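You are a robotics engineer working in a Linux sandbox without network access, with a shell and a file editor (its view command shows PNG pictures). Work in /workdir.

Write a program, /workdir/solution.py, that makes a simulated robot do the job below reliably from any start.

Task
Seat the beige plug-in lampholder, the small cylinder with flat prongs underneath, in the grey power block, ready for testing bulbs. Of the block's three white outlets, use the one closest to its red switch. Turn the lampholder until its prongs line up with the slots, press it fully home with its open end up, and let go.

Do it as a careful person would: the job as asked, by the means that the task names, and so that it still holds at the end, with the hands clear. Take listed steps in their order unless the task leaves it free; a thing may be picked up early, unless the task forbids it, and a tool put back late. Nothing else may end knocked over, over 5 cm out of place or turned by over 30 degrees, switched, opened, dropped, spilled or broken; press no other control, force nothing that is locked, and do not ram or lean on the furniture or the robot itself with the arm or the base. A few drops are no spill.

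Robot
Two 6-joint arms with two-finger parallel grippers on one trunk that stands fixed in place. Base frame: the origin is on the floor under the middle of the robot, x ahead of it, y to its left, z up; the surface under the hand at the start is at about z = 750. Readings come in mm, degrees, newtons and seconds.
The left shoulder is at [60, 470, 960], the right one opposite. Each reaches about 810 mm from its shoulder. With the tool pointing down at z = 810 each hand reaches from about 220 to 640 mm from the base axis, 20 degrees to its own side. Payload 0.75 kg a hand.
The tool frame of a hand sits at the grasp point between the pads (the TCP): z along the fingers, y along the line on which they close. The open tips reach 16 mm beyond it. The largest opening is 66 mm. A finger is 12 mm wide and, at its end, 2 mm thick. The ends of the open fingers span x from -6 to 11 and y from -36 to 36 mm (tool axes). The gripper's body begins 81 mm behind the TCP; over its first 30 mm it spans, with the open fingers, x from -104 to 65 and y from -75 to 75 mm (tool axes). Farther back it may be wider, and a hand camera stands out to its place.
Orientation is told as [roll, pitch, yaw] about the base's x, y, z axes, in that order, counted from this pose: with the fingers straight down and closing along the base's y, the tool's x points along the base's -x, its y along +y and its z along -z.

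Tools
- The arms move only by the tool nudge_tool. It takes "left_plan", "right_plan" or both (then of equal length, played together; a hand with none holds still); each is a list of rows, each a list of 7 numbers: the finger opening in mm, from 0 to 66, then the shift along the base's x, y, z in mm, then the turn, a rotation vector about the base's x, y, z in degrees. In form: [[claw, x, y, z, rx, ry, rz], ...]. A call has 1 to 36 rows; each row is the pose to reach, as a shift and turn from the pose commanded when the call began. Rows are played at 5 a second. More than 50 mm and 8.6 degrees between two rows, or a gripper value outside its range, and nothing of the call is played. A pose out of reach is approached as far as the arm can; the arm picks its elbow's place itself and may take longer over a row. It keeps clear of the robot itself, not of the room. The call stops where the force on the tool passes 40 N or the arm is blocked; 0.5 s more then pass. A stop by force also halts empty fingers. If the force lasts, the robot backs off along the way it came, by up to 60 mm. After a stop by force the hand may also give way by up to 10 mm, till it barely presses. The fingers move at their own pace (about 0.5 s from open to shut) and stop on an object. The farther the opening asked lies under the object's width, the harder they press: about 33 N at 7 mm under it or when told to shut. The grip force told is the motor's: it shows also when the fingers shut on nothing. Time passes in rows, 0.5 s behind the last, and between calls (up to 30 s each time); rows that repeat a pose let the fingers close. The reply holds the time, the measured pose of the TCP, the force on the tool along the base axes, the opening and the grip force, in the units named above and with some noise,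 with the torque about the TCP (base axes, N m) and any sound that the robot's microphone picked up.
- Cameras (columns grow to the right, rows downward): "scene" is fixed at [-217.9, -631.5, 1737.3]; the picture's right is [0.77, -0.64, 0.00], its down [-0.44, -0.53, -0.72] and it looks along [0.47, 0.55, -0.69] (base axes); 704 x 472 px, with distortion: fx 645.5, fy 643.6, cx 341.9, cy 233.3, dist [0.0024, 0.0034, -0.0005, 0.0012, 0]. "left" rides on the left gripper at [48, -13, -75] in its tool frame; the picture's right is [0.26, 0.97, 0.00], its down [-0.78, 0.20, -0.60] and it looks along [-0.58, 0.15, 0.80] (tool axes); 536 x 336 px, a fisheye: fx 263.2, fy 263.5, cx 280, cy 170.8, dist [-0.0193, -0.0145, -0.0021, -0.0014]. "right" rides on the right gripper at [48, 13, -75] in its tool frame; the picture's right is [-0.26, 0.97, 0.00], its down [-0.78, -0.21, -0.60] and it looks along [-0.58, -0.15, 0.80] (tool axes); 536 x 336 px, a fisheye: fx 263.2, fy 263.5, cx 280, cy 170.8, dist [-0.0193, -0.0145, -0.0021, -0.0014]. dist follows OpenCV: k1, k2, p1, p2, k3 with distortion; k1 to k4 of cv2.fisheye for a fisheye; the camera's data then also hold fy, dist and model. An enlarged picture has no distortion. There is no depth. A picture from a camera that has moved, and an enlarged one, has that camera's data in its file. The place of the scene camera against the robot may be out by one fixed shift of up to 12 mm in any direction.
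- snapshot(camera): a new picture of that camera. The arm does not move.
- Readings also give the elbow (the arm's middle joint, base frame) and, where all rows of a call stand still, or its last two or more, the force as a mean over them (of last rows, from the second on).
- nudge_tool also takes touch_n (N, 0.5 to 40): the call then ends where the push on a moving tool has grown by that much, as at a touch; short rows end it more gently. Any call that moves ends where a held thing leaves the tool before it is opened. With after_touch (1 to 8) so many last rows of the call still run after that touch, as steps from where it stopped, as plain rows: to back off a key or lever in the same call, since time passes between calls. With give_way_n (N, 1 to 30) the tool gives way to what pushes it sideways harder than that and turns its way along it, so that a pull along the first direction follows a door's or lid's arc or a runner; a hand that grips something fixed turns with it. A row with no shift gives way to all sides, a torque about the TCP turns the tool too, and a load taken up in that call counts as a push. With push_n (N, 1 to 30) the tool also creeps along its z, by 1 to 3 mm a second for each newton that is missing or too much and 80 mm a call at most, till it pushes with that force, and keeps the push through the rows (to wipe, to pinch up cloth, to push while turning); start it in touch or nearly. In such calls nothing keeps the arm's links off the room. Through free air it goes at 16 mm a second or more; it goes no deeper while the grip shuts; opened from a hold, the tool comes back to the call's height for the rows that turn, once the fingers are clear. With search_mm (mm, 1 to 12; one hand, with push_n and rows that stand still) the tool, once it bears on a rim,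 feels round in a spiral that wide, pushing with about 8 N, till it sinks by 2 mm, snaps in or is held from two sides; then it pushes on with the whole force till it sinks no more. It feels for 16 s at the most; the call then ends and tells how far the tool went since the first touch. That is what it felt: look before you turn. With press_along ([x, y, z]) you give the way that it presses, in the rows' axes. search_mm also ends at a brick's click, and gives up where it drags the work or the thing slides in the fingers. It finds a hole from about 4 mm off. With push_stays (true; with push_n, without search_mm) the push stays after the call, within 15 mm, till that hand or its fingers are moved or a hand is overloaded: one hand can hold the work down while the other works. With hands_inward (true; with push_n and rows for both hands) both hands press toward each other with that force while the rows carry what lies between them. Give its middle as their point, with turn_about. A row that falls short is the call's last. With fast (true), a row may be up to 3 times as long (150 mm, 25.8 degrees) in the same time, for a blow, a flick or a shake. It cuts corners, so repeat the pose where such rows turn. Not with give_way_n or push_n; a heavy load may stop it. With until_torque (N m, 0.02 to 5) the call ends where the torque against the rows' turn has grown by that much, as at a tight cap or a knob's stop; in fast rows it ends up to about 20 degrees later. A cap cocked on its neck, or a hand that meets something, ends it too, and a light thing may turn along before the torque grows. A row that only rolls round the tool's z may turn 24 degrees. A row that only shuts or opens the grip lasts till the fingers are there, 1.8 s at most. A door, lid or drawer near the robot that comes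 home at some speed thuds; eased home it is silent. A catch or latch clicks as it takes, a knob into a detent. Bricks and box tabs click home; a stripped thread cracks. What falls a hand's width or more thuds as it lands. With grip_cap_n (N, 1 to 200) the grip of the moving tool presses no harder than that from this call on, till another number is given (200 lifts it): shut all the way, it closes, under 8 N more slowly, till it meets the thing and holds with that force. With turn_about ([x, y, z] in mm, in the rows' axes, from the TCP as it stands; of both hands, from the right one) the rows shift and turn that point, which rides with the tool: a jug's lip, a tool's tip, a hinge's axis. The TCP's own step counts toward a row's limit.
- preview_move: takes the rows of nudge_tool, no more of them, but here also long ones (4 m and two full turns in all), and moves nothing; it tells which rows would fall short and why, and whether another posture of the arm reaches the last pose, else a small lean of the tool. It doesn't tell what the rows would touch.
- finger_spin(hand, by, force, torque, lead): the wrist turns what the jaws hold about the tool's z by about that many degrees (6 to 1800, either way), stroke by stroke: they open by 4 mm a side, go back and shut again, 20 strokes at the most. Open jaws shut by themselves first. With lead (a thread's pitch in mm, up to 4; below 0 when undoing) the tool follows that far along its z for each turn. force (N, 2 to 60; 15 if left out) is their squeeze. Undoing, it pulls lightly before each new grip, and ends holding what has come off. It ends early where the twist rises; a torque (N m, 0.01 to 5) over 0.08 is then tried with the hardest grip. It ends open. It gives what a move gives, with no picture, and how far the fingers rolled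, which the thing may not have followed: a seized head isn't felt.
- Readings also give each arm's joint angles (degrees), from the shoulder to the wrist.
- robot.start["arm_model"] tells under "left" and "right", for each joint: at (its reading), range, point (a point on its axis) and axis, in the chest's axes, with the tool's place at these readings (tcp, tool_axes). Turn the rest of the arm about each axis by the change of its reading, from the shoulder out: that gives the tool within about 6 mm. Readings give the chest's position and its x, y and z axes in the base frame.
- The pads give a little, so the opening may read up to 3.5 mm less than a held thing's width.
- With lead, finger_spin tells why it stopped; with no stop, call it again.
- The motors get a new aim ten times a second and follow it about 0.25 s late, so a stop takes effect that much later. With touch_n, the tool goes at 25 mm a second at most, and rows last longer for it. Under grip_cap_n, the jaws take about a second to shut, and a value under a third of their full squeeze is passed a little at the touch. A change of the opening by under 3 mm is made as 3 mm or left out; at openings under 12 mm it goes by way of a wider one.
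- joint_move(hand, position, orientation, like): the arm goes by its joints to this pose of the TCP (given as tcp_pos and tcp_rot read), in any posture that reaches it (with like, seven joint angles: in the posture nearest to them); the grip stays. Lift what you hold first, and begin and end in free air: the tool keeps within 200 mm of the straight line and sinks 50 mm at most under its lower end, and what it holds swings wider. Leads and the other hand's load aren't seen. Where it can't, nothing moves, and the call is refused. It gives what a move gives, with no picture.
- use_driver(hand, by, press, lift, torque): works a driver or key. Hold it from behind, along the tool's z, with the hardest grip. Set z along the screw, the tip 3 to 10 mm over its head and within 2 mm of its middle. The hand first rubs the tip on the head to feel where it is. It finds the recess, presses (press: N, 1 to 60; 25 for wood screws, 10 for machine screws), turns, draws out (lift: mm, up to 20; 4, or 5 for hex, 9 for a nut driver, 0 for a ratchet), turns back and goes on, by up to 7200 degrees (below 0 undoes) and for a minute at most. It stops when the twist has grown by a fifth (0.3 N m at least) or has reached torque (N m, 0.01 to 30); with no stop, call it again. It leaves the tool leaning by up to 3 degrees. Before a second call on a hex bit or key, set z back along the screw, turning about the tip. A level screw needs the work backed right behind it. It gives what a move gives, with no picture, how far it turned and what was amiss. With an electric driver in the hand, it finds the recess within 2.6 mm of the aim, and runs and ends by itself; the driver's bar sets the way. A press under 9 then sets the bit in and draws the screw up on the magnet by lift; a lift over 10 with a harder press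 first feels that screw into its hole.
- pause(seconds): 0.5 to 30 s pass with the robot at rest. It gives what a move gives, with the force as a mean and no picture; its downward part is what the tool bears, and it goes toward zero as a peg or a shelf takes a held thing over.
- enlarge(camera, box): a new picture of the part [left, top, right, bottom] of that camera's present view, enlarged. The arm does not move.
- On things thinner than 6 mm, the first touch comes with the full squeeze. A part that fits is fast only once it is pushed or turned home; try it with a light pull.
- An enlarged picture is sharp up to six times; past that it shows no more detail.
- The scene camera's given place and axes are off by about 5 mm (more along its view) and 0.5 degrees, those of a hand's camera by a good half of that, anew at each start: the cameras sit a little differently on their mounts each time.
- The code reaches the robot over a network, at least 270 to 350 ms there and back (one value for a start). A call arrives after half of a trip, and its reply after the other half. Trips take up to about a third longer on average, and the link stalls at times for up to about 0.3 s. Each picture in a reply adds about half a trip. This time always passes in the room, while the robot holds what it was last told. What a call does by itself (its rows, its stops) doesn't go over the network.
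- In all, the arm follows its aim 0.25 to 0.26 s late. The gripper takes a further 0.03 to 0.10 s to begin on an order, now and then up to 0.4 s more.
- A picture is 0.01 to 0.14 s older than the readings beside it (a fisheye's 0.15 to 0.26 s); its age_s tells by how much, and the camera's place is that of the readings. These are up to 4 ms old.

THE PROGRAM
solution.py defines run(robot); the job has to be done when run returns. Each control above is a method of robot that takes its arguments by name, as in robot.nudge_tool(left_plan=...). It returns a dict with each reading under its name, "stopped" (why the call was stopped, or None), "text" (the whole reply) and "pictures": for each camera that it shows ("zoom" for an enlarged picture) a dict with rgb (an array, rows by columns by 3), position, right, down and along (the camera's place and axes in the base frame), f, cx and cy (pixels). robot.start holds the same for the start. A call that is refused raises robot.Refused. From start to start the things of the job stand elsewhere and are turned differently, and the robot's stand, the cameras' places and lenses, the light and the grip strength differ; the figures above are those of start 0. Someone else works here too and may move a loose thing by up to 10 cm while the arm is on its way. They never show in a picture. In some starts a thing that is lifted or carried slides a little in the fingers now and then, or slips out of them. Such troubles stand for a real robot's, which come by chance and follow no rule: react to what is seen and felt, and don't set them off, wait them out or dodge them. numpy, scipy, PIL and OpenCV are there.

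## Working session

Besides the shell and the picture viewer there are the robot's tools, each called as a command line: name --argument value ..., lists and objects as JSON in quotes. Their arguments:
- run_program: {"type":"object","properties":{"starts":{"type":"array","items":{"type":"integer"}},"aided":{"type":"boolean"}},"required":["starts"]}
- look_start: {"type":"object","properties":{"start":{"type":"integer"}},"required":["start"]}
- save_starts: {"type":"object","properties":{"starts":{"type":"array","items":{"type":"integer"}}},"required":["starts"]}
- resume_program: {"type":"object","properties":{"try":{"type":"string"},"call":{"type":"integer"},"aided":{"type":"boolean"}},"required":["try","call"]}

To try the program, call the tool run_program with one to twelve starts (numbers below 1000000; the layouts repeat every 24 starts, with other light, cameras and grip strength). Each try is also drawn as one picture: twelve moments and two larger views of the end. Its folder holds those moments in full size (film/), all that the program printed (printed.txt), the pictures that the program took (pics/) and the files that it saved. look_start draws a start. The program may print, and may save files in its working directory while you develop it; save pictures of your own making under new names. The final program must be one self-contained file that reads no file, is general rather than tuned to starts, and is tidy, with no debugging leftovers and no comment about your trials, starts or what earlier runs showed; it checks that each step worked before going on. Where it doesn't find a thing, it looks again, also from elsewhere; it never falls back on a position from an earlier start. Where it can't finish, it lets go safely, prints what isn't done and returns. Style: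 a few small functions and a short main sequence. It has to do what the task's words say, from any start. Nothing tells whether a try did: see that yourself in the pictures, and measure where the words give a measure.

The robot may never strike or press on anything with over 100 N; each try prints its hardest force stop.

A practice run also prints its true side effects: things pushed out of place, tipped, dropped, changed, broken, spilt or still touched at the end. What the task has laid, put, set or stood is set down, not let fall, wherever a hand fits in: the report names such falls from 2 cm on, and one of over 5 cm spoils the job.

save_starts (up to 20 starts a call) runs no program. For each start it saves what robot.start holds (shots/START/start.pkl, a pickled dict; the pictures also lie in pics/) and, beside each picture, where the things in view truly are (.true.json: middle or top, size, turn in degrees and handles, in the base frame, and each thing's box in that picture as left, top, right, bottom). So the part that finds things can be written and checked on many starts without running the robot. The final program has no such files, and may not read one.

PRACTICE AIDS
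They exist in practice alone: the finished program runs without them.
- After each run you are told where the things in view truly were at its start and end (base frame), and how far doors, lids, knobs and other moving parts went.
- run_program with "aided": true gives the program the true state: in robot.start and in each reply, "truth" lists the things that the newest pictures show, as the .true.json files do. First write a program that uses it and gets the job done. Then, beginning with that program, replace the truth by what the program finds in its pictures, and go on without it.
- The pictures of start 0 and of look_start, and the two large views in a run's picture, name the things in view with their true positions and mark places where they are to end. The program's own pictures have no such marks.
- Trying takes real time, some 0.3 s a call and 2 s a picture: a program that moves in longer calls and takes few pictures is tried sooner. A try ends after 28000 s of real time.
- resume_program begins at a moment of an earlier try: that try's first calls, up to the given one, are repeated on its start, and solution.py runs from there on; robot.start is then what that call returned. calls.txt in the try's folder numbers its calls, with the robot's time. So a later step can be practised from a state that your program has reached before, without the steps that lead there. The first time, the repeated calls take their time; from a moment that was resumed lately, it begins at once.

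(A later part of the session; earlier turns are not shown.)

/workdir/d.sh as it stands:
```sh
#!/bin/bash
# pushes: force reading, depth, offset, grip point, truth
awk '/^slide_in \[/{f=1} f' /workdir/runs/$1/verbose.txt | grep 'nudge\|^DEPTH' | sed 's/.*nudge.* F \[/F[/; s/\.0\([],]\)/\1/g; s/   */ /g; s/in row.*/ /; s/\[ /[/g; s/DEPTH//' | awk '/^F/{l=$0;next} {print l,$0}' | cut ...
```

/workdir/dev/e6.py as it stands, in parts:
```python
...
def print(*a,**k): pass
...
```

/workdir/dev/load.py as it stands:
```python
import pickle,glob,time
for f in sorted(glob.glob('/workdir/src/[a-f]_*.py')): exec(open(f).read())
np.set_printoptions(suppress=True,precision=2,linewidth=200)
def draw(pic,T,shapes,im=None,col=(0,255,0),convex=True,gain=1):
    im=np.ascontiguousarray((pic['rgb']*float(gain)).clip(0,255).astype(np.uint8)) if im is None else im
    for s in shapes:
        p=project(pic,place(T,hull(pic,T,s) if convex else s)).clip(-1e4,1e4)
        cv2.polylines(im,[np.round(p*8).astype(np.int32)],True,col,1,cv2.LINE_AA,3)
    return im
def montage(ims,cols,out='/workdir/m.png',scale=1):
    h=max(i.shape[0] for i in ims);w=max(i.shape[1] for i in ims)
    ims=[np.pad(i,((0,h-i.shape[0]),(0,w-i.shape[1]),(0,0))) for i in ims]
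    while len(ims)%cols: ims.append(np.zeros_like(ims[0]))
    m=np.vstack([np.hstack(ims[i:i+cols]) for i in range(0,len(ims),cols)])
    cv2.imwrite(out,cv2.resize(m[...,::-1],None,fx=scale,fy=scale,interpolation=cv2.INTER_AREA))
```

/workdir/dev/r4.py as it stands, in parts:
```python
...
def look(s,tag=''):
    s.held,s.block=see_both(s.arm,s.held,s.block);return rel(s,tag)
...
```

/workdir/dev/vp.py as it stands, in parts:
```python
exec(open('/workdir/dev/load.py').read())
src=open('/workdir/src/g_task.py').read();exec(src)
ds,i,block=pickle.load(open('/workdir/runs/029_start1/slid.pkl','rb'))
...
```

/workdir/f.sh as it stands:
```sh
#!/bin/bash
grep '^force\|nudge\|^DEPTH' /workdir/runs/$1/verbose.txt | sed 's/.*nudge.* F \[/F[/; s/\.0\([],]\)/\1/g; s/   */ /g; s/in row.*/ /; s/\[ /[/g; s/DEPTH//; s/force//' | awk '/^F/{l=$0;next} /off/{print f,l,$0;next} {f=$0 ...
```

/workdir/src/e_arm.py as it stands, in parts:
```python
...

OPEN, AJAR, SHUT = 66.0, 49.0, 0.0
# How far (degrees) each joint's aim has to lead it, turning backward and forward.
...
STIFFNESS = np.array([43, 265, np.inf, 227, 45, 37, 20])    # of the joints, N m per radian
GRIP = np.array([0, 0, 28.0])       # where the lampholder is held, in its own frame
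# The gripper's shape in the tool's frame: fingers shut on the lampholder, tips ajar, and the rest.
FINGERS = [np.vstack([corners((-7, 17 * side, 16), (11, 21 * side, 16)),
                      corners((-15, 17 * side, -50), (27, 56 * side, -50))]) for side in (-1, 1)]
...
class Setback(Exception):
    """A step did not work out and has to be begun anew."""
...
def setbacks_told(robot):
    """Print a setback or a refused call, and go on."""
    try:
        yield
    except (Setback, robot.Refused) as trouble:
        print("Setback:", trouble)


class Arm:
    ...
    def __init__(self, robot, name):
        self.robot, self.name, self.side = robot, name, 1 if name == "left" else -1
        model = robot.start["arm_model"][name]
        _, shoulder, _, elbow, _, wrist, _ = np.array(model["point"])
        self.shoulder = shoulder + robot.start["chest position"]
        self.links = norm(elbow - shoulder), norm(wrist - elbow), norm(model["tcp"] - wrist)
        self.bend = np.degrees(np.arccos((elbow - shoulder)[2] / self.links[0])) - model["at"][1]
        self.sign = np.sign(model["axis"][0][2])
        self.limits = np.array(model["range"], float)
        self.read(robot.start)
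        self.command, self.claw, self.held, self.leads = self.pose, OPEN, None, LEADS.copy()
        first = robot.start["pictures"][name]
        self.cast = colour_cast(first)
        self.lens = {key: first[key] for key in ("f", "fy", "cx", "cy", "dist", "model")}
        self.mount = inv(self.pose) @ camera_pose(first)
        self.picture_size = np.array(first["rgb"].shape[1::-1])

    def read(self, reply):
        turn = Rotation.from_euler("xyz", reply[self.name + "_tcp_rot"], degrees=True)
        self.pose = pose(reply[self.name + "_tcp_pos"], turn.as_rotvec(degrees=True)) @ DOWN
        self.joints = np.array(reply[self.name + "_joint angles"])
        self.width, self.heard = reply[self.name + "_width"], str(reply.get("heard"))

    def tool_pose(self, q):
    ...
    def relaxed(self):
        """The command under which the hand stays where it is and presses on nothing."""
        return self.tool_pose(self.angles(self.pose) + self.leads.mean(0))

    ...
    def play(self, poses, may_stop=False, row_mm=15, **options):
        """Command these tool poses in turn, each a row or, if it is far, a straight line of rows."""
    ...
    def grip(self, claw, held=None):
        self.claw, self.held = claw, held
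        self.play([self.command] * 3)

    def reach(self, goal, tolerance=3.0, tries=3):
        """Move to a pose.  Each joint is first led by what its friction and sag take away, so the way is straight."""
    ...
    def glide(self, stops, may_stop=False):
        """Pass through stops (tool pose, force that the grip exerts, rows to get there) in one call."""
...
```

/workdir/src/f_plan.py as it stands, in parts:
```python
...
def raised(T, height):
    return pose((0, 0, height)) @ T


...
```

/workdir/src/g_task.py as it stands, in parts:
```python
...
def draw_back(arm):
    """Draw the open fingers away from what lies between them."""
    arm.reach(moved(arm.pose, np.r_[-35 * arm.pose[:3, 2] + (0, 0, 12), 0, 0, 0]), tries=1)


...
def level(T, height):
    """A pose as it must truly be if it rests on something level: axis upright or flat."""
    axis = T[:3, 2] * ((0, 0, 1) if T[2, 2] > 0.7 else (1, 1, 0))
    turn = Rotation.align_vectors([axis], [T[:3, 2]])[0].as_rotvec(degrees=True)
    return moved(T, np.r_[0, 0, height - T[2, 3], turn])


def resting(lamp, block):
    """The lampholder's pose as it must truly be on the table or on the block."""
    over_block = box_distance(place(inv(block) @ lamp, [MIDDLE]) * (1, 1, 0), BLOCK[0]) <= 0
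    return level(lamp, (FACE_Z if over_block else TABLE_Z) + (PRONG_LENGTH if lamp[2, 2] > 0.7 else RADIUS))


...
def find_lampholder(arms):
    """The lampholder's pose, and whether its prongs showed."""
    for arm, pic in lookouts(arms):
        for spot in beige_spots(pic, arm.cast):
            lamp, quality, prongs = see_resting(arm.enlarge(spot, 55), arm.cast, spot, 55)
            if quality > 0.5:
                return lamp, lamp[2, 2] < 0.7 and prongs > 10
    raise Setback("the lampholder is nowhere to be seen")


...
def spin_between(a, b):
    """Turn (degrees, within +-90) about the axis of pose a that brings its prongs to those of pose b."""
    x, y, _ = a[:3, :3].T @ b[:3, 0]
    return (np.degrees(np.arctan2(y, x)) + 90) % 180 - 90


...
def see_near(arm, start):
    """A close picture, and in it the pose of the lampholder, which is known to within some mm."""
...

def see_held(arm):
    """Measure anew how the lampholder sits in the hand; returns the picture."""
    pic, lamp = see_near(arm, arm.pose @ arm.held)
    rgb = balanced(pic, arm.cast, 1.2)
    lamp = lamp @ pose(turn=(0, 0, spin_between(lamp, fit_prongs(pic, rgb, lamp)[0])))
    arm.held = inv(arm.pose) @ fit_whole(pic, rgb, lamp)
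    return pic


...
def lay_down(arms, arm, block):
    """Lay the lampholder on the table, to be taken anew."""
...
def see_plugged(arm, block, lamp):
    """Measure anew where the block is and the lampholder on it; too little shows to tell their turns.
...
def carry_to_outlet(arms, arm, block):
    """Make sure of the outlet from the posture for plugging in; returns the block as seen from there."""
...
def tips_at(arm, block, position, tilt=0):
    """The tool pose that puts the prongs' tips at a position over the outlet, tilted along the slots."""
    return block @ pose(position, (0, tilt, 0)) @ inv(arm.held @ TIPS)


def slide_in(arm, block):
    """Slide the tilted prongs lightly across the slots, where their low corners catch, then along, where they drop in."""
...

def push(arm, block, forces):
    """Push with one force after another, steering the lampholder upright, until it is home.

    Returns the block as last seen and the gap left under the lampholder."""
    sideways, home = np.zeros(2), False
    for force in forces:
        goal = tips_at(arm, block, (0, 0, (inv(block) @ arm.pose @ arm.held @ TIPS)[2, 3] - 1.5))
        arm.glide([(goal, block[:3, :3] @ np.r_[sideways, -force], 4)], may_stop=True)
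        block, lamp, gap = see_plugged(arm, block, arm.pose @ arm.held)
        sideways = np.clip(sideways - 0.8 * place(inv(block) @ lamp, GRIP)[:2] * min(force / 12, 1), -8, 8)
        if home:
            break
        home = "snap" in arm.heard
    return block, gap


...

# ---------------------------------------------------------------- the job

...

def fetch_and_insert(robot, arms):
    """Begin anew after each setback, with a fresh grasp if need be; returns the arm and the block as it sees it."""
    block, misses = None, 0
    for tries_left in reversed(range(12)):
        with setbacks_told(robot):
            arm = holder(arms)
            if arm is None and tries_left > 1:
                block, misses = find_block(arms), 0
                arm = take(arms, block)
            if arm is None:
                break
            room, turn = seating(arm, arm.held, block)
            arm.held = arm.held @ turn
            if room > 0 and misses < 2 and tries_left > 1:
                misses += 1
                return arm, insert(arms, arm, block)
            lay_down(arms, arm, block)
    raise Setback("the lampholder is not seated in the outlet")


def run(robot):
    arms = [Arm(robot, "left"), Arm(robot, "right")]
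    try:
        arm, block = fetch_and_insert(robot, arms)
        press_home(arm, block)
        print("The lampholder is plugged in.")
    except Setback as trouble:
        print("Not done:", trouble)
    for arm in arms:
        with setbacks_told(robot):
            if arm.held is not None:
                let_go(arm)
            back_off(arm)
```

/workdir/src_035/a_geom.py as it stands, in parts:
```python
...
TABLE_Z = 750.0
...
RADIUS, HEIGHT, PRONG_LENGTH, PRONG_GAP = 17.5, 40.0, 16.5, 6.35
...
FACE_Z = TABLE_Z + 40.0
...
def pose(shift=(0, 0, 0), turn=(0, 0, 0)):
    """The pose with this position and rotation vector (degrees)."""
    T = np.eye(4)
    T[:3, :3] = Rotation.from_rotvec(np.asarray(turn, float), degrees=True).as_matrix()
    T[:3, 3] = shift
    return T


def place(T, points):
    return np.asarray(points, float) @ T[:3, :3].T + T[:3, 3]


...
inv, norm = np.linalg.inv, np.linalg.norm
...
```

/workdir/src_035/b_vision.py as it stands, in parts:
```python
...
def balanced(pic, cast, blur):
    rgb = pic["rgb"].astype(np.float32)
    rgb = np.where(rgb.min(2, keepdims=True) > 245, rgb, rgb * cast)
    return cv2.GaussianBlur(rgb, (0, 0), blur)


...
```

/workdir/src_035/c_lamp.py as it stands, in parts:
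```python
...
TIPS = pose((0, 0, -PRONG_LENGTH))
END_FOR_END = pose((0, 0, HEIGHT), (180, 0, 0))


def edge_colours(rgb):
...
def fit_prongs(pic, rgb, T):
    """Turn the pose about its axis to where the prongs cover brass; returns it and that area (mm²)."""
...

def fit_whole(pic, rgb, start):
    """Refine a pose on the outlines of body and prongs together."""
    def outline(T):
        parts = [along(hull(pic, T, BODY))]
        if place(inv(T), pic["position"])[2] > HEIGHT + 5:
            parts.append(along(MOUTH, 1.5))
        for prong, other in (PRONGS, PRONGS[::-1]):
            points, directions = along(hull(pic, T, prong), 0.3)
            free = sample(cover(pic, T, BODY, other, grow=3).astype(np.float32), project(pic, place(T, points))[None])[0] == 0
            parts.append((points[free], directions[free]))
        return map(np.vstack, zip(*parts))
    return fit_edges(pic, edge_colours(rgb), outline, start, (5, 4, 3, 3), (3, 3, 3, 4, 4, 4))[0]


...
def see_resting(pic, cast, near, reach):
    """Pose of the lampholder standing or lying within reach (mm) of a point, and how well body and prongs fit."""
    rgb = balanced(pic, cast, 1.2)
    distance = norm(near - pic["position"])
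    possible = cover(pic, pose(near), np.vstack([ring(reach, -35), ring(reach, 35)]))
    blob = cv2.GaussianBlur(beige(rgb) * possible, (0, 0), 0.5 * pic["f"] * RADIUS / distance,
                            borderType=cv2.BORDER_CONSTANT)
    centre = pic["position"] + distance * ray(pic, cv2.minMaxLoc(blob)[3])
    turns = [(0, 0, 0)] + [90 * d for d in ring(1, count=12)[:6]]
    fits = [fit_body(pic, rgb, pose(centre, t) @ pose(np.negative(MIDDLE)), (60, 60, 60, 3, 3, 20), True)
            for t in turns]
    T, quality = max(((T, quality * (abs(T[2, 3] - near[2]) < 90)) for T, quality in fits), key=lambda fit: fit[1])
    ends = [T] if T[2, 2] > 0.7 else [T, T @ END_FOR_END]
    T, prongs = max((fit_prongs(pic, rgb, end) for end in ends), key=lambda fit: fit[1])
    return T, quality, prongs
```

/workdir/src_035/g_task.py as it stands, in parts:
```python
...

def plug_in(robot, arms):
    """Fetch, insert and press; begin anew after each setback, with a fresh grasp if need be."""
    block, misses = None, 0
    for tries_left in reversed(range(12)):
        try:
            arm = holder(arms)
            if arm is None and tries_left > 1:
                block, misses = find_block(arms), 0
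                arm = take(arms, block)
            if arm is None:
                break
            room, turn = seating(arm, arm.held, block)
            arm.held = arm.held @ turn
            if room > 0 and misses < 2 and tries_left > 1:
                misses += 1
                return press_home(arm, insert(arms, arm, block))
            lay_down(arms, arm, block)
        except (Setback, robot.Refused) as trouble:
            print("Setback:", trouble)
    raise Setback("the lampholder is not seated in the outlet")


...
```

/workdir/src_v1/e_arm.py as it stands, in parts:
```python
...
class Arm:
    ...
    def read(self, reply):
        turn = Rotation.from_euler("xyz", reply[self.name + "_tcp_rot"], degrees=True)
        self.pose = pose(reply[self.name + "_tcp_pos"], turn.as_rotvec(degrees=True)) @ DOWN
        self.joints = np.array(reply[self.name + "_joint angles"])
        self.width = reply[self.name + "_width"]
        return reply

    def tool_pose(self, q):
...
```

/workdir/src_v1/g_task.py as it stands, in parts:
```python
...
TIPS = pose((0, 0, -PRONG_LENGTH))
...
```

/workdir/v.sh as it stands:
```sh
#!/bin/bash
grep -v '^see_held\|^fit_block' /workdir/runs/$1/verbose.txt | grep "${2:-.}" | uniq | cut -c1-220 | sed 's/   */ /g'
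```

```bash
cd /workdir && ./f.sh 041_start20; cat runs/041_start20/printed.txt; ls runs/041_start20/pics | grep png | tail -30 | tr '\n' ' '
```

```text
 F[19, 16.8, 6.9] w 34.3   9.8 off [0. -0.3] grip [-1.4 -0.7 2.1] ([540, 5, 808], -89, 2)
 F[-16.5, -13.1, 9.6] w 34.3   9.8 off [-0.3 -0.4] grip [-1.4 -1. 1.8] ([540, 6, 808], -89, 2)
 F[-4.1, -0.5, 11.8] w 34.3   9.7 off [-0.3 -0.9] grip [-1.4 -1.3 2.2] ([540, 5, 808], -89, 2)
 F[-6.1, -3.2, 14.2] w 34.3   10.0 off [-0.1 -0.5] grip [-1.5 -1.1 2.2] ([540, 5, 808], -89, 1)
 F[18.3, 16.2, -7.7] w 49.3   10.4 off [0.5 0.7] grip [2.7 -2.6 44.5] ([540, 5, 808], -89, 1)
 F[-17.6, -14.5, 3.1] w 14.3   10.5 off [0.5 0.7] grip [22.3 -2. 26.6] ([540, 5, 808], -89, 1)
 4 [0. 0.] F[16.8, 13.4, 10.7] w 13.9   10.9 off [1. 0.5] grip [16. -0. 19.9] ([540, 5, 808], -89, 2)
 8 [-0.4 -0.2] F[9.8, 8.8, 12.4] w 13.4   11.7 off [0.2 -1.1] grip [15.1 -0.3 20.3] ([540, 4, 808], -89, 2)
 12 [-0.6 0.6] F[18.7, 13.8, 17.7] w 13.3   12.0 off [-1.8 -2.7] grip [14.4 -0.9 20. ] ([539, 3, 808], -90, 4)
 12.5 [1.7 3.9] F[-11.3, -15.3, 16.1] w 13.3   11.9 off [-1.5 -1.2] grip [14.4 -1. 20.1] ([539, 4, 807], -90, 2)
 13.0 [3.4 5.4] F[2.8, -1.1, 16.9] w 13.2   12.0 off [-0.7 0.3] grip [14.9 -1.1 20.3] ([539, 5, 807], -91, 1)
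 15.5 [4.3 5. ] F[3.2, 3.8, 17.9] w 13.2   12.2 off [-0.5 -0.1] grip [14.8 -1.1 20.1] ([539, 5, 807], -91, 1)
 18.0 [4.9 5.1] F[-4.8, -1.8, 19.7] w 13.2   12.3 off [-0.2 -0.5] grip [15. -1.2 20.5] ([539, 4, 807], -91, 1)
 20.5 [5.2 5.7] F[4.3, 3, 21.9] w 13.2   12.4 off [-0.2 -0.7] grip [14.9 -1. 20.5] ([539, 4, 807], -91, 1)
 23.0 [5.5 6.6] F[-18.5, -12.5, 23] w 13.0   12.2 off [-0.9 -1.6] grip [14.8 -1.1 19.6] ([539, 4, 807], -91, 2)
 23.5 [6.5 8.5] F[-11.9, -10.7, 23.9] w 12.9   12.5 off [-0.6 -0.8] grip [14.8 -1.1 20.4] ([539, 4, 807], -90, 1)
 26.0 [7.2 9.4] F[10, 8.7, 24.4] w 12.7 HEARD snap  16.4 off [-1.4 -1.5] grip [14.8 -0.8 19.5] ([539, 4, 803], -90, 2)
 26.0 [7.2 9.4] F[-2.2, -0.2, -9.4] w 14.3   16.1 off [-1.5 -1.4] grip [26.5 -1.6 32.5] ([539, 4, 803], -90, 2)
057_zoom.png 059_zoom.png 062_zoom.png 064_zoom.png 067_zoom.png 072_zoom.png 078_right.png 079_zoom.png 084_right.png 086_zoom.png 089_zoom.png 091_zoom.png 093_zoom.png 096_zoom.png 098_zoom.png 100_zoom.png 103_zoom.png 105_zoom.png 107_zoom.png 110_zoom.png 111_right.png 112_zoom.png 115_zoom.png 
```

```bash
cd /workdir && python3 -c "
from PIL import Image
d='runs/041_start20/pics/'
ims=[Image.open(d+n).convert('RGB') for n in ['084_right.png','111_right.png','110_zoom.png','112_zoom.png']]
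ims=[i.resize((int(i.width*336/i.height),336)) for i in ims]
W=Image.new('RGB',(1072,672))
W.paste(ims[0],(0,0));W.paste(ims[1],(536,0));W.paste(ims[2],(0,336));W.paste(ims[3],(536,336));W.save('m.png')"
```

```text
(no output)
```

View /workdir/m.png

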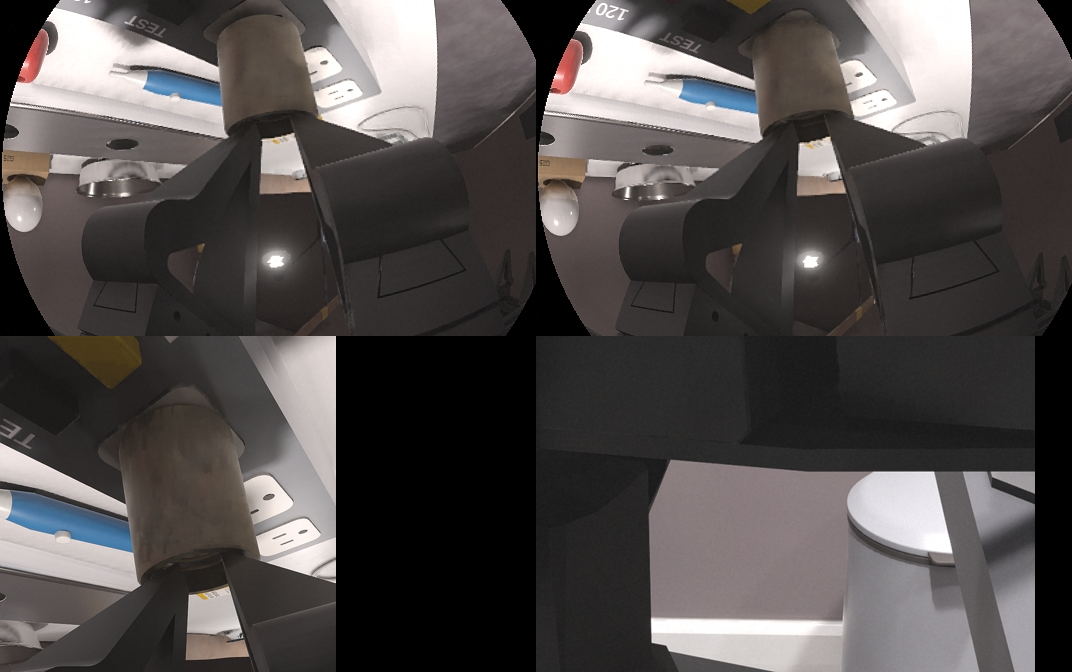

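```bash
cd /workdir && for d in 037_start15 037_start16 037_start18 037_start19 038_start21 038_start23 038_start26 038_start28; do echo $d; ./d.sh $d | tail -4; done; python3 - <<'EOF'
import json,glob
f=sorted(glob.glob('/workdir/shots/0/pics/*scene*.true.json'))[0]
d=json.load(open(f))
for t in (d if isinstance(d,list) else d.get('things',d)):
    if any(k in str(t.get('name')) for k in ('outlet','lampholder','block')): print(t)
EOF
```

```text
037_start15
F[3.1, 1.4, 29.7] w 34.1   13.8 off [-1.2 2.2] grip [-2.7 -5.8 1.5] ([489, 5, 805], -94, 1)
F[-3.7, 9.7, 32.2] w 34.1 HEARD snap  15.7 off [-1.3 1.6] grip [-3. -5.9 2. ] ([489, 5, 803], -93, 1)
F[-2.5, 2.4, 2.6] w 34.1 stopped    15.8 off [-1. 1.2] grip [-3.4 -5.7 1.8] ([489, 5, 802], -93, 0)
F[13.8, -12.5, -9.1] w 49.0   16.7 off [-0.3 -0. ] grip [0.2 -5.6 43.7] ([489, 5, 802], -93, 0)
037_start16
F[1.3, 6.8, 25.7] w 33.7   13.5 off [-0.2 -0.4] grip [-3.3 3. 3.9] ([540, -45, 805], 92, 1)
F[-1.1, 3, 27.9] w 33.7 HEARD snap  15.6 off [-1.2 -0.7] grip [-3.6 2.7 3.8] ([539, -45, 803], 92, 1)
F[-7, -3.6, 30.1] w 34.0   17.1 off [-1.7 -0.7] grip [-3.8 2.7 3.2] ([539, -45, 803], 93, 1)
F[11.2, 12.9, -9.3] w 49.0   16.5 off [-0.5 -0.4] grip [7.1 2.8 46.7] ([539, -45, 803], 93, 1)
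037_start18
F[-8.9, 1.3, 30.3] w 33.7   12.4 off [-1. -1.1] grip [-2.9 -0.5 3.4] ([489, -96, 807], -89, 2)
F[-3.1, 2, 29.7] w 33.7 HEARD snap  15.8 off [-1.4 -2. ] grip [-2. -0.2 3.2] ([489, -96, 803], -89, 3)
F[-10.1, -2.6, 33.2] w 33.7   16.1 off [-1.1 -1.5] grip [-2.1 -0.2 2.9] ([489, -96, 803], -90, 2)
F[15.6, 9.4, -9.1] w 48.9   16.0 off [-0.7 -0.3] grip [3.3 1.5 46.7] ([489, -95, 803], -90, 1)
037_start19
F[4.8, 1.3, 25.1] w 33.7   12.5 off [-1. -0.3] grip [-1.4 1.7 0.3] ([490, -95, 805], 91, 1)
F[-5.1, -1.1, 27.6] w 33.7 HEARD snap  15.5 off [-1.8 -1. ] grip [-1.4 1.9 -0.6] ([489, -95, 803], 92, 1)
F[-8.9, -3.5, 32.1] w 33.7   15.5 off [-1.6 -1.5] grip [-1.2 1.9 -0.6] ([489, -95, 803], 91, 0)
F[15.5, 9.2, -8.6] w 48.7   16.2 off [-0.3 -1. ] grip [8.4 2.6 43.4] ([490, -95, 803], 91, 0)
038_start21
F[4.6, -1.1, 30.2] w 33.4   14.3 off [-1.4 -0.7] grip [0.3 0.6 6.9] ([539, -46, 804], 93, 2)
F[0.5, -3.3, 32.4] w 33.4 HEARD snap  16.1 off [-1.6 -0.3] grip [-0.9 0.6 6.3] ([539, -45, 803], 94, 1)
F[-9.2, -14, 0.6] w 33.4 stopped    16.2 off [-0.8 -0.3] grip [-1.7 0.6 6.1] ([539, -45, 803], 94, 1)
F[12.7, 19.2, -8.1] w 49.4   16.6 off [-0.9 -0.3] grip [2.9 -0.3 45.4] ([539, -45, 803], 94, 1)
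038_start23
F[-4.6, -1.8, 28.2] w 34.3   11.3 off [0.7 -0. ] grip [-0.2 -1.4 -0.2] ([491, -96, 807], 89, 2)
F[5.3, 8.3, 27] w 34.3 HEARD snap  15.2 off [1. -0.1] grip [-0.5 -1.4 -0.1] ([491, -96, 803], 89, 3)
F[-6.2, -12.4, 33.1] w 34.3   15.9 off [0.5 0.2] grip [-0.2 -1.3 -0.3] ([491, -95, 803], 89, 1)
F[11.9, 19.2, -8.1] w 49.3   16.3 off [0.3 0.1] grip [5.5 2.2 39.7] ([491, -95, 803], 89, 0)
038_start26
F[-0.5, -2.2, 30.3] w 34.0   11.9 off [-0.6 -1.2] grip [-2.9 -0.2 3.5] ([540, -95, 807], 91, 1)
F[3.3, -0.6, 27.5] w 33.8 HEARD snap  15.9 off [-1.1 -0.2] grip [-3.6 -0.3 3.8] ([539, -95, 803], 91, 1)
F[-2.2, -0.3, 31.5] w 33.8   15.5 off [-1.2 -0.5] grip [-3.5 -0.3 3.1] ([539, -95, 803], 91, 0)
F[15.9, 8.3, -8] w 49.0   16.5 off [-0.8 -0.6] grip [7.2 0.5 47.3] ([539, -95, 802], 91, 0)
038_start28
F[3.8, -6.6, 24.5] w 34.1   13.8 off [0.7 0.5] grip [-0.4 -3.6 -1.5] ([491, -45, 805], -90, 3)
F[4.4, 0.8, 24.8] w 34.1 HEARD snap  16.3 off [-1.7 0.9] grip [-1.1 -3.4 -2.5] ([489, -45, 803], -90, 1)
F[-0.9, 3.9, 28.8] w 34.1   17.0 off [-2.8 1. ] grip [-2.1 -4.1 -4.5] ([489, -45, 803], -90, 1)
F[10.8, -17.9, -8.8] w 48.8   16.8 off [-1.1 0.8] grip [4. -3.6 38.2] ([489, -45, 803], -90, 1)
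{'name': 'plug-in lampholder', 'centre': [311.0, -73.0, 778.0], 'size': [35.0, 35.0, 57.0], 'yaw': 176.0, 'tilt': 0, 'foot_top_z': [750.0, 807.0], 'box': [369, 307, 389, 336]}
{'name': 'right bench outlet', 'centre': [490.0, -95.0, 781.0], 'size': [36.0, 36.0, 18.0], 'yaw': -90.0, 'tilt': 0, 'foot_top_z': [772.0, 790.0], 'box': [443, 273, 467, 290]}
{'name': 'power block switch', 'centre': [490.0, -192.0, 794.0], 'handles': [[490.0, -202.0, 800.0], [490.0, -180.0, 796.0]], 'moves': 'turns', 'axis': [1.0, 0.0, 0.0], 'pivot': [490.0, -192.0, 792.0], 'now': -12.0, 'shut_open': [-12.0, 12.0]}
{'name': 'outlet tester', 'centre': [578.0, 109.0, 763.0], 'size': [32.0, 27.0, 72.0], 'yaw': -107.0, 'tilt': 90, 'foot_top_z': [750.0, 777.0], 'box': [398, 207, 430, 228]}
```

```bash
cd /workdir && cp -r src src_041 && python3 - <<'EOF'
s=open('src/g_task.py').read()
old=s[s.index('def push(arm'):s.index('# ---------------------------------------------------------------- the job')]
new='''def push(arm, block, force, most):
    """Push harder and harder, steering the lampholder upright, until it has snapped home or the most is reached.

    Returns the block as last seen and the gap left under the lampholder."""
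    sideways, home = np.zeros(2), False
    while True:
        goal = tips_at(arm, block, (0, 0, (inv(block) @ arm.pose @ arm.held @ TIPS)[2, 3] - 1.5))
        arm.glide([(goal, block[:3, :3] @ np.r_[sideways, -force], 4)], may_stop=True)
        block, lamp, gap = see_plugged(arm, block, arm.pose @ arm.held)
        if home or force >= most:
            return block, gap
        home, lean = "snap" in arm.heard, place(inv(block) @ lamp, GRIP)[:2]
        sideways = np.clip(sideways - 1.1 * lean * min(force / 12, 1), -14, 14)
        force += 3 if force < 18 or norm(lean) < 1.5 else 1.5


def insert(arms, arm, block):
    """Get the prongs well into their slots; returns the block as that arm sees it."""
    block, gap = push(arm, slide_in(arm, carry_to_outlet(arms, arm, block)), 3, 12)
    if gap > PRONG_LENGTH - 7:
        raise Setback("the prongs do not sink into the slots")
    return block


def let_go(arm):
    """Ease the push, open the fingers a little if they grip, and draw them back."""
    arm.play([arm.relaxed()], may_stop=True)
    arm.grip(AJAR if arm.claw == SHUT else arm.claw)
    draw_back(arm)


def bear_on_top(arm, block, gap, held):
    """Set the fingertips, leaning as in a grasp, on the lampholder's open end, where they cannot slide down."""
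    tool = inv(pose((ON_TOP - place(held, (0, 0, HEIGHT))) * (1, 0, 1)) @ held)
    arm.claw = NARROW
    arm.reach(raised(block, gap + 14) @ tool, 1)
    block, lamp, _ = see_plugged(arm, block, raised(block, gap))
    arm.reach(lamp @ tool, 1, 2)
    arm.held = inv(arm.pose) @ lamp
    return block


def press_home(arm, block):
    """Press the lampholder home by the grip or, if that is too weak, from the top; let go and look."""
    held, gap = arm.held, PRONG_LENGTH / 2
    for from_top in (False, True, True, True):
        with setbacks_told(arm.robot):
            if from_top:
                block = bear_on_top(arm, block, gap, held)
            block, gap = push(arm, block, 6 if from_top else 15, 33)
        with setbacks_told(arm.robot):
            let_go(arm)
            block, _, gap = see_plugged(arm, block, raised(block, gap))
            if gap < 1.5 and "snap" in arm.heard or gap < 0.5 and from_top:
                return
    raise Setback("the lampholder is in its outlet, but was not seen to be fully home")


'''
s=s.replace(old,new)
open('src/g_task.py','w').write(s)
s=open('src/e_arm.py').read()
s=s.replace("OPEN, AJAR, SHUT = 66.0, 49.0, 0.0","OPEN, AJAR, NARROW, SHUT = 66.0, 49.0, 14.0, 0.0")
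s=s.replace("""GRIP = np.array([0, 0, 28.0])       # where the lampholder is held, in its own frame
""","""GRIP = np.array([0, 0, 28.0])       # where the lampholder is held, in its own frame
ON_TOP = np.array([6, 0, 11.5])     # where its open end is when the fingertips bear on it, in the tool's frame
""")
s=s.replace("""        self.read(robot.start)
        self.command,""","""        self.heard = ""
        self.read(robot.start)
        self.command,""")
s=s.replace("""        self.width, self.heard = reply[self.name + "_width"], str(reply.get("heard"))
""","""        self.width = reply[self.name + "_width"]
        self.heard += str(reply.get("heard") or "")
""")
open('src/e_arm.py','w').write(s)
EOF
cat dev/show.py; ./v.sh 038_start22 'see_\|take\|choose\|SETB\|left the\|find_\|lay' | cut -c1-200 | head -70
```

```text
import sys
exec(open('/workdir/dev/load.py').read())
SH=[p+(0,y,0) for y in OUTLETS_Y for p in [PLATE]+HOLES]
def items(run): return pickle.load(open(glob.glob(f'/workdir/runs/{run}*/log.pkl')[0],'rb'))
def overlays(run,kinds,mount=None):
    out=[];L=items(run);cur=None
    for e in L:
        if e[0]=='move':
            o=e[4];h=e[1];cur=pose(o[h+'_tcp_pos'],Rotation.from_euler('xyz',o[h+'_tcp_rot'],degrees=True).as_rotvec(degrees=True))@DOWN
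        if e[0] not in kinds or cur is None: continue
        if e[0]=='see_held': pic=e[2][0];im=draw(pic,cur@e[2][1],[BODY]+PRONGS)
        if e[0]=='see_resting': pic=e[1][0];im=draw(pic,e[2][0],[BODY]+PRONGS)
        if e[0]=='fit_block': pic=e[1][0];im=draw(pic,e[2][0],SH,convex=False)
        out.append(np.ascontiguousarray(im[::-1,::-1]))
    return out
if sys.argv[0].endswith("show.py"):
    ims=overlays(sys.argv[1],sys.argv[2].split(','));print(len(ims))
    if len(sys.argv)>3: ims=[ims[int(i)] for i in sys.argv[3].split(',')]
    montage(ims,3 if len(ims)<=6 else 4,scale=1 if len(ims)<=6 else .7)
find_block [[489.4 -50.4 790. ] z[ 0. -0. 100.] yaw88]
see_resting [[323.7 140.9 752.9] z[ -8. -100. -0.] yaw176] 0.51 -28.02 truth ([316.0, 99.0, 778.0], 11.0, 0)
find_lampholder [[323.7 140.9 752.9] z[ -8. -100. -0.] yaw176] False
choose_grasp left [[323. 128.9 771.5] z[ -8. -50. -86.] yaw176] False take 20.60 seat -110.07
see_resting [[311. 103. 755.9] z[ -2. 0. 100.] yaw94] 0.67 0.00 truth ([316.0, 99.0, 778.0], 11.0, 0)
see_resting [[311.5 104.2 761. ] z[ -5. -4. 100.] yaw92] 0.77 0.00 truth ([316.0, 99.0, 778.0], 11.0, 0)
choose_grasp right [[311.9 100.2 794.5] z[ -8. 73. -68.] yaw-173] True take 17.28 seat 17.04
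see_resting [[315.4 90.6 770.1] z[ 2. -1. 100.] yaw-169] 0.84 11.98 truth ([316.0, 99.0, 778.0], 11.0, 0)
see_resting [[315.3 91.6 769.6] z[ 2. -0. 100.] yaw-171] 0.86 23.13 truth ([316.0, 99.0, 778.0], 11.0, 0)
see_resting [[329.7 105. 769.8] z[ 4. -100. 1.] yaw3] 0.79 0.00 truth ([332.0, 84.0, 768.0], 4.0, 90)
choose_grasp right [[331.4 77.1 771.4] z[-16. 60. -79.] yaw2] True take 7.34 seat 7.42
see_resting [[335.2 67. 774.1] z[ -4. 100. -1.] yaw-178] 0.81 19.91 truth ([332.0, 84.0, 768.0], 4.0, 90)
see_resting [[335.1 67.5 773. ] z[ -4. 100. -2.] yaw-178] 0.81 43.75 truth ([332.0, 84.0, 768.0], 4.0, 90)
choose_grasp left [[333.9 95.5 771.5] z[ 2. -60. -80.] yaw-178] True take 11.60 seat 11.42
see_resting [[324.5 74.9 765. ] z[ 2. 100. 4.] yaw180] 0.75 34.76 truth ([332.0, 84.0, 768.0], 4.0, 90)
see_resting [[324.2 74.4 763.1] z[ 2. 100. 6.] yaw180] 0.83 32.58 truth ([332.0, 84.0, 768.0], 4.0, 90)
see_resting [[324.3 70.7 764.8] z[ 2. 100. 7.] yaw180] 0.83 40.16 truth ([332.0, 84.0, 768.0], 4.0, 90)
see_resting [[323.9 68.8 766.8] z[ 2. 100. 1.] yaw179] 0.78 37.20 truth ([332.0, 84.0, 768.0], 4.0, 90)
see_resting [[323.6 68. 766.3] z[ 2. 100. 0.] yaw179] 0.80 30.26 truth ([334.0, 84.0, 768.0], 4.0, 90)
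 43 nudge l 67.5 step [ 0. 2.3 -2.3 69.2 -1.2 -0.9 0.3] -> [324.5, 98.9, 822.0] [0.6, 36.2, 89.8] q [44, 23, 0, 116, 64, 29, 79] F [-1.9, 0.3, 1.6] w 0.0 stopped in row 7 (left hand): the held thing l
take SETBACK stopped in row 7 (left hand): the held thing left the tool; the commanded pose is now the measured one
find_block [[490.9 -50.7 790. ] z[ -0. -0. 100.] yaw89]
see_resting [[332.7 205.8 733.8] z[ -7. -100. 0.] yaw176] 0.55 -22.26 truth ([322.0, 155.0, 778.0], -7.0, 180)
find_lampholder [[332.7 205.8 733.8] z[ -7. -100. 0.] yaw176] False
choose_grasp left [[330.8 177.8 771.5] z[ 1. 50. -87.] yaw-4] False take 22.89 seat 0.40
see_resting [[328.3 149.5 758.5] z[ -0. 0. 100.] yaw91] 0.82 0.00 truth ([322.0, 155.0, 778.0], -7.0, 180)
see_resting [[328.6 149.5 756.8] z[ -0. -0. 100.] yaw89] 0.83 0.00 truth ([322.0, 155.0, 778.0], -7.0, 180)
choose_grasp left [[328. 153.5 794.5] z[ 13. -79. -60.] yaw9] True take 12.14 seat 11.07
see_resting [[302.8 154.8 744.2] z[ -4. 0. 100.] yaw-176] 0.81 -28.25 truth ([322.0, 155.0, 778.0], -7.0, 180)
see_resting [[302.8 154.7 744.1] z[ -3. -0. 100.] yaw-176] 0.80 -27.19 truth ([322.0, 155.0, 778.0], -7.0, 180)
see_resting [[300.3 146.8 748.2] z[ -4. 2. 100.] yaw-168] 0.71 -38.89 truth ([322.0, 155.0, 778.0], -7.0, 180)
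choose_grasp left [[303.7 148.9 794.5] z[-68. -42. -60.] yaw-58] True take 22.84 seat 12.75
see_resting [[318.3 165.1 740.8] z[ 0. -0. 100.] yaw123] 0.75 -22.42 truth ([322.0, 155.0, 778.0], -7.0, 180)
see_resting [[318.3 165.2 740.6] z[ -1. -2. 100.] yaw-155] 0.72 0.00 truth ([322.0, 155.0, 778.0], -7.0, 180)
see_resting [[315. 162.9 741.5] z[ -1. -0. 100.] yaw127] 0.64 -38.84 truth ([322.0, 155.0, 778.0], -7.0, 180)
choose_grasp left [[318.8 164.1 794.5] z[-76. -24. -60.] yaw-73] True take 13.94 seat 11.42
see_resting [[321.7 164.6 740.9] z[ 1. -2. 100.] yaw114] 0.74 -29.83 truth ([322.0, 155.0, 778.0], -7.0, 180)
see_resting [[321.6 164.4 740.7] z[ -0. -2. 100.] yaw112] 0.70 -30.01 truth ([322.0, 155.0, 778.0], -7.0, 180)
see_resting [[319.3 162.8 741.8] z[ -1. -1. 100.] yaw112] 0.67 -38.38 truth ([322.0, 155.0, 778.0], -7.0, 180)
see_resting [[319.6 161.2 743.3] z[ -3. -2. 100.] yaw115] 0.56 -43.95 truth ([322.0, 155.0, 778.0], -7.0, 180)
see_resting [[319.7 160.1 744.6] z[ -3. -1. 100.] yaw116] 0.63 -41.17 truth ([322.0, 155.0, 778.0], -7.0, 180)
take left
press_home SETBACK the lampholder is in its outlet, but was not seen to be fully home
```

```bash
cd /workdir && python3 dev/show.py 038_start22 see_resting,see_held 0,3,4,5,13,14,16,18,19,22,26,27
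```

```text
32
```

View /workdir/m.png

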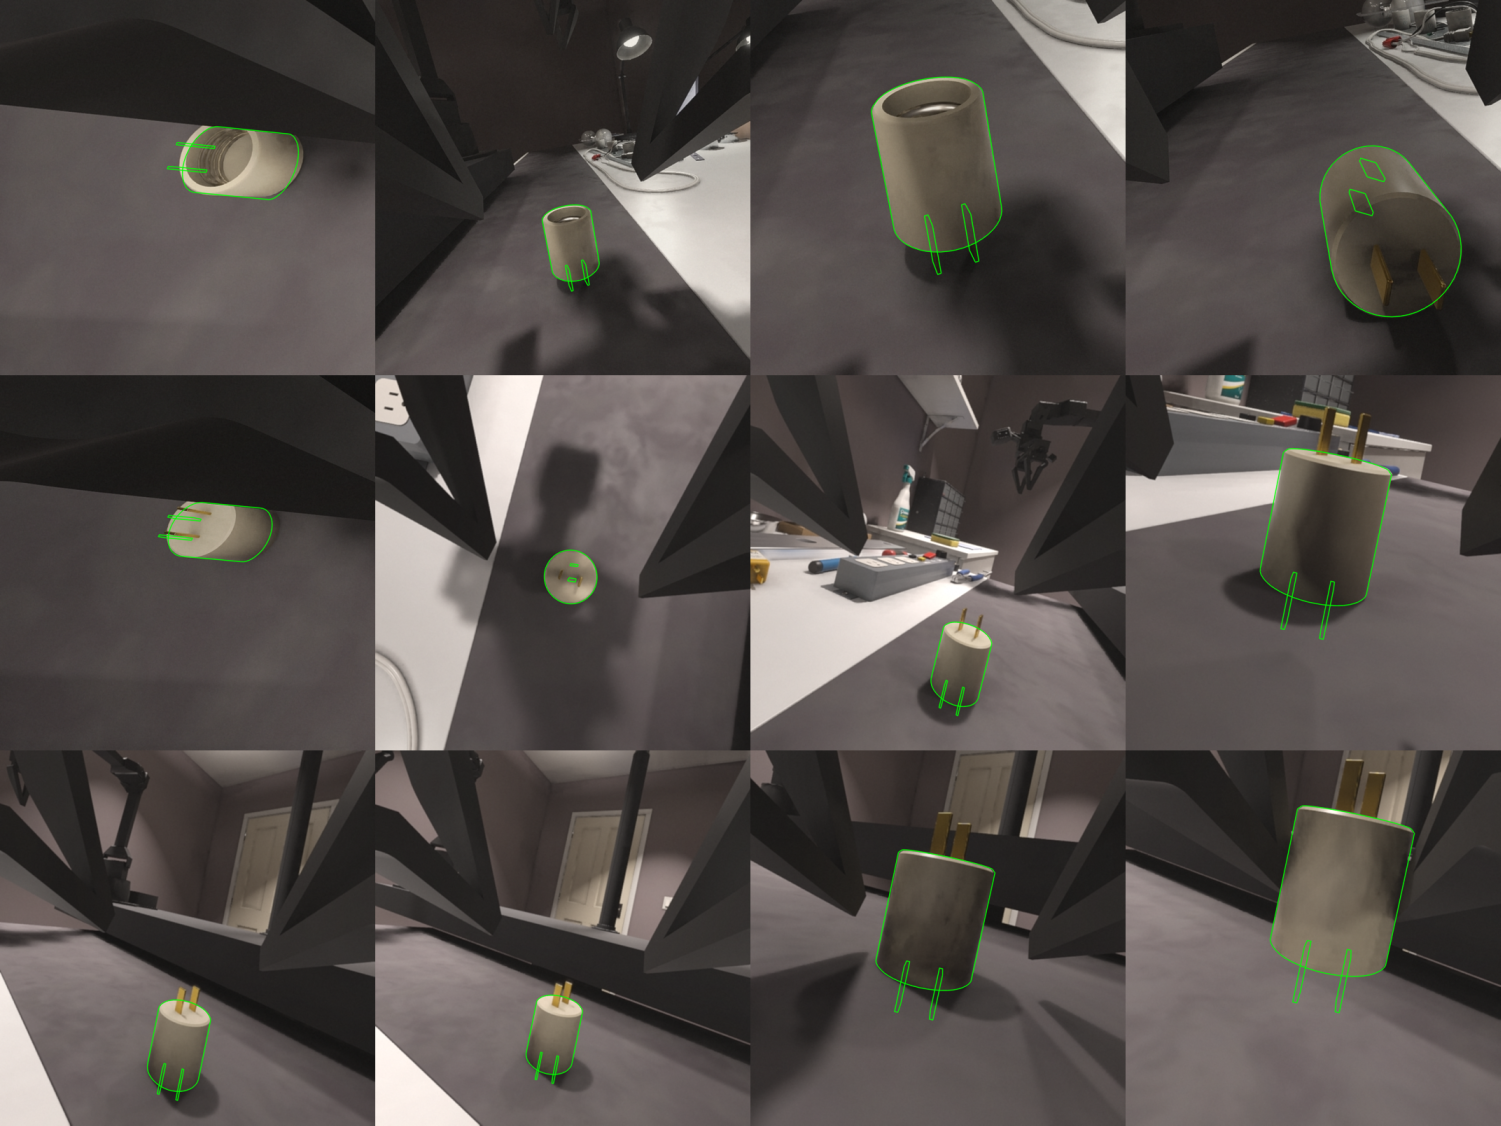

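```bash
cd /workdir && python3 - <<'EOF'
def sub(f,a,b):
    s=open(f).read(); assert s.count(a)==1,(f,a); open(f,'w').write(s.replace(a,b))
sub('src/c_lamp.py','''    ends = [T] if T[2, 2] > 0.7 else [T, T @ END_FOR_END]
    T, prongs = max((fit_prongs(pic, rgb, end) for end in ends), key=lambda fit: fit[1])
    return T, quality, prongs''','''    T, prongs = fit_ends(pic, rgb, T, PLAIN if T[2, 2] > 0.7 else -np.inf)
    return T, quality, prongs''')
sub('src/c_lamp.py','''def fit_whole(''','''def fit_ends(pic, rgb, T, needed):
    """Fit the prongs; at the other end if more of them shows there, and at least the needed area."""
    fit, other = fit_prongs(pic, rgb, T), fit_prongs(pic, rgb, T @ END_FOR_END)
    return other if other[1] > max(fit[1], needed) else fit


def fit_whole(''')
sub('src/c_lamp.py','''END_FOR_END = pose((0, 0, HEIGHT), (180, 0, 0))
''','''END_FOR_END = pose((0, 0, HEIGHT), (180, 0, 0))
PLAIN = 10.0        # area (mm²) of brass from which the prongs count as seen
''')
sub('src/g_task.py','prongs > 10','prongs > PLAIN')
sub('src/g_task.py','''axis upright or flat."""
    axis = T[:3, 2] * ((0, 0, 1) if T[2, 2] > 0.7 else (1, 1, 0))''','''axis vertical or flat."""
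    axis = T[:3, 2] * ((0, 0, 1) if abs(T[2, 2]) > 0.7 else (1, 1, 0))''')
sub('src/g_task.py','''    return level(lamp, (FACE_Z if over_block else TABLE_Z) + (PRONG_LENGTH if lamp[2, 2] > 0.7 else RADIUS))''',
'''    height = PRONG_LENGTH if lamp[2, 2] > 0.7 else HEIGHT if lamp[2, 2] < -0.7 else RADIUS
    return level(lamp, (FACE_Z if over_block else TABLE_Z) + height)''')
sub('src/g_task.py','''def see_held(arm):
    """Measure anew how the lampholder sits in the hand; returns the picture."""
    pic, lamp = see_near(arm, arm.pose @ arm.held)
    rgb = balanced(pic, arm.cast, 1.2)
    lamp = lamp @ pose(turn=(0, 0, spin_between(lamp, fit_prongs(pic, rgb, lamp)[0])))
    arm.held = inv(arm.pose) @ fit_whole(pic, rgb, lamp)
    return pic
''','''def see_held(arm, end_known=True):
    """Measure anew how the lampholder sits in the hand; returns the picture."""
    pic, lamp = see_near(arm, arm.pose @ arm.held)
    rgb = balanced(pic, arm.cast, 1.2)
    if not end_known:
        lamp = fit_ends(pic, rgb, lamp, PLAIN)[0]
    lamp = lamp @ pose(turn=(0, 0, spin_between(lamp, fit_prongs(pic, rgb, lamp)[0])))
    arm.held = inv(arm.pose) @ fit_whole(pic, rgb, lamp)
    return pic
''')
sub('src/g_task.py','''                see_held(arm)
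                return arm''','''                see_held(arm, end_known=False)
                return arm''')
sub('src/g_task.py','''    raise Setback("the lampholder is in its outlet, but was not seen to be fully home")''','''    raise Setback("the lampholder does not show fully home")''')
sub('src/g_task.py','''def fetch_and_insert(robot, arms):
    """Begin anew after each setback, with a fresh grasp if need be; returns the arm and the block as it sees it."""''',
'''def plug_in(robot, arms):
    """Fetch the lampholder and seat it.  Begin anew after each setback, with a fresh grasp if need be."""''')
sub('src/g_task.py','''                return arm, insert(arms, arm, block)
            lay_down(arms, arm, block)
''','''                return press_home(arm, insert(arms, arm, block))
            lay_down(arms, arm, block)
        if any("snap" in arm.heard for arm in arms):
            raise Setback("the lampholder has snapped into the outlet, but was not seen to be fully home")
''')
sub('src/g_task.py','''        arm, block = fetch_and_insert(robot, arms)
        press_home(arm, block)
''','''        plug_in(robot, arms)
''')
EOF
cat dev/load.py; cat dev/evrest.py; cat dev/mkset.py; cat dev/mkprong.py
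```

```text
import pickle,glob,time
for f in sorted(glob.glob('/workdir/src/[a-f]_*.py')): exec(open(f).read())
np.set_printoptions(suppress=True,precision=2,linewidth=200)
def draw(pic,T,shapes,im=None,col=(0,255,0),convex=True,gain=1):
    im=np.ascontiguousarray((pic['rgb']*float(gain)).clip(0,255).astype(np.uint8)) if im is None else im
    for s in shapes:
        p=project(pic,place(T,hull(pic,T,s) if convex else s)).clip(-1e4,1e4)
        cv2.polylines(im,[np.round(p*8).astype(np.int32)],True,col,1,cv2.LINE_AA,3)
    return im
def montage(ims,cols,out='/workdir/m.png',scale=1):
    h=max(i.shape[0] for i in ims);w=max(i.shape[1] for i in ims)
    ims=[np.pad(i,((0,h-i.shape[0]),(0,w-i.shape[1]),(0,0))) for i in ims]
    while len(ims)%cols: ims.append(np.zeros_like(ims[0]))
    m=np.vstack([np.hstack(ims[i:i+cols]) for i in range(0,len(ims),cols)])
    cv2.imwrite(out,cv2.resize(m[...,::-1],None,fx=scale,fy=scale,interpolation=cv2.INTER_AREA))
exec(open('/workdir/dev/load.py').read())
import sys
from multiprocessing import Pool
cv2.setNumThreads(1)
S=pickle.load(open('/workdir/set_rest.pkl','rb'))
def one(k):
    s=S[k];return see_resting(s['pic'],s['cast'],s['near'],s['reach'])
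def verdict(s,r):
    T,q,p=r;c,yaw,tilt=s['truth'];c=np.array(c);pic=s['pic'];px=project(pic,c)
    there=norm((c-s['near'])[:2])<s['reach']+25 and (px>40).all() and (px<496).all()
    if not there: return 'FALSE' if q>0.4 and norm(place(T,(0,0,12))-c)>45 else 'absent'
    if q<0.4: return 'MISS'
    if (T[2,2]>0.7)!=(tilt<45) or norm(place(T,(0,0,12))-c)>50: return 'WRONG'
    return 'ok' if q>0.55 else 'WEAK'
if __name__=='__main__':
    t=time.time();R=Pool(2).map(one,range(len(S)));V=[verdict(s,r) for s,r in zip(S,R)]
    from collections import Counter
    print(Counter(V),time.time()-t,'q ok',np.percentile([r[1] for r,v in zip(R,V) if v=='ok'],[5,25,50]),'q absent max',sorted([round(r[1],2) for r,v in zip(R,V) if v=='absent'])[-5:])
    bad=[k for k,v in enumerate(V) if v.isupper()]
    print([(k,S[k]['run'],V[k],round(R[k][1],2)) for k in bad])
    pickle.dump(R,open('/workdir/res_rest.pkl','wb'))
    if bad: montage([np.ascontiguousarray(draw(S[k]['pic'],R[k][0],[BODY]+PRONGS)[::-1,::-1]) for k in bad[:18]],6,scale=.45)
exec(open('/workdir/dev/load.py').read())
import os
S=[]
for f in sorted(glob.glob('/workdir/runs/0*/log.pkl')):
    run=f.split('/')[-2]
    if int(run[:3])<13: continue
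    try: L=pickle.load(open(f,'rb'))
    except Exception as e: continue
    for i,e in enumerate(L):
        if e[0]=='see_resting' and e[3]:
            a=e[1];S.append(dict(run=run,i=i,pic=a[0],cast=a[1],near=a[2],reach=a[3] if len(a)>3 else (110 if a[0]['f']<520 and norm(a[2]-a[0]['position'])>140 else 55),truth=e[3],old=e[2]))
pickle.dump(S,open('/workdir/set_rest.pkl','wb'));print(len(S))
exec(open('/workdir/dev/load.py').read())
D=[]
for f in sorted(glob.glob('/workdir/runs/0[23]*/log.pkl')):
    try: L=pickle.load(open(f,'rb'))
    except Exception as e: continue
    n=0;cur=None
    for e in L:
        if e[0]=='move':
            o=e[4];h=e[1];cur=pose(o[h+'_tcp_pos'],Rotation.from_euler('xyz',o[h+'_tcp_rot'],degrees=True).as_rotvec(degrees=True))@DOWN
        if e[0]=='see_resting' and e[3] and e[2][1]>0.45:
            n+=1
            if n>14: continue
            pic,cast=e[1][:2]
            D.append(dict(run=f.split('/')[3],kind='rest',pic=pic,cast=cast,T=e[2][0],truth=e[3]))
        if e[0]=='see_held' and e[3] and cur is not None and len(e[1])>=2:
            D.append(dict(run=f.split('/')[3],kind='held',pic=e[2][0],cast=e[1][-1],T=cur@e[2][1],truth=e[3]))
print(len(D),sum(d['kind']=='rest' for d in D))
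pickle.dump(D,open('/tmp/prong.pkl','wb'))
```

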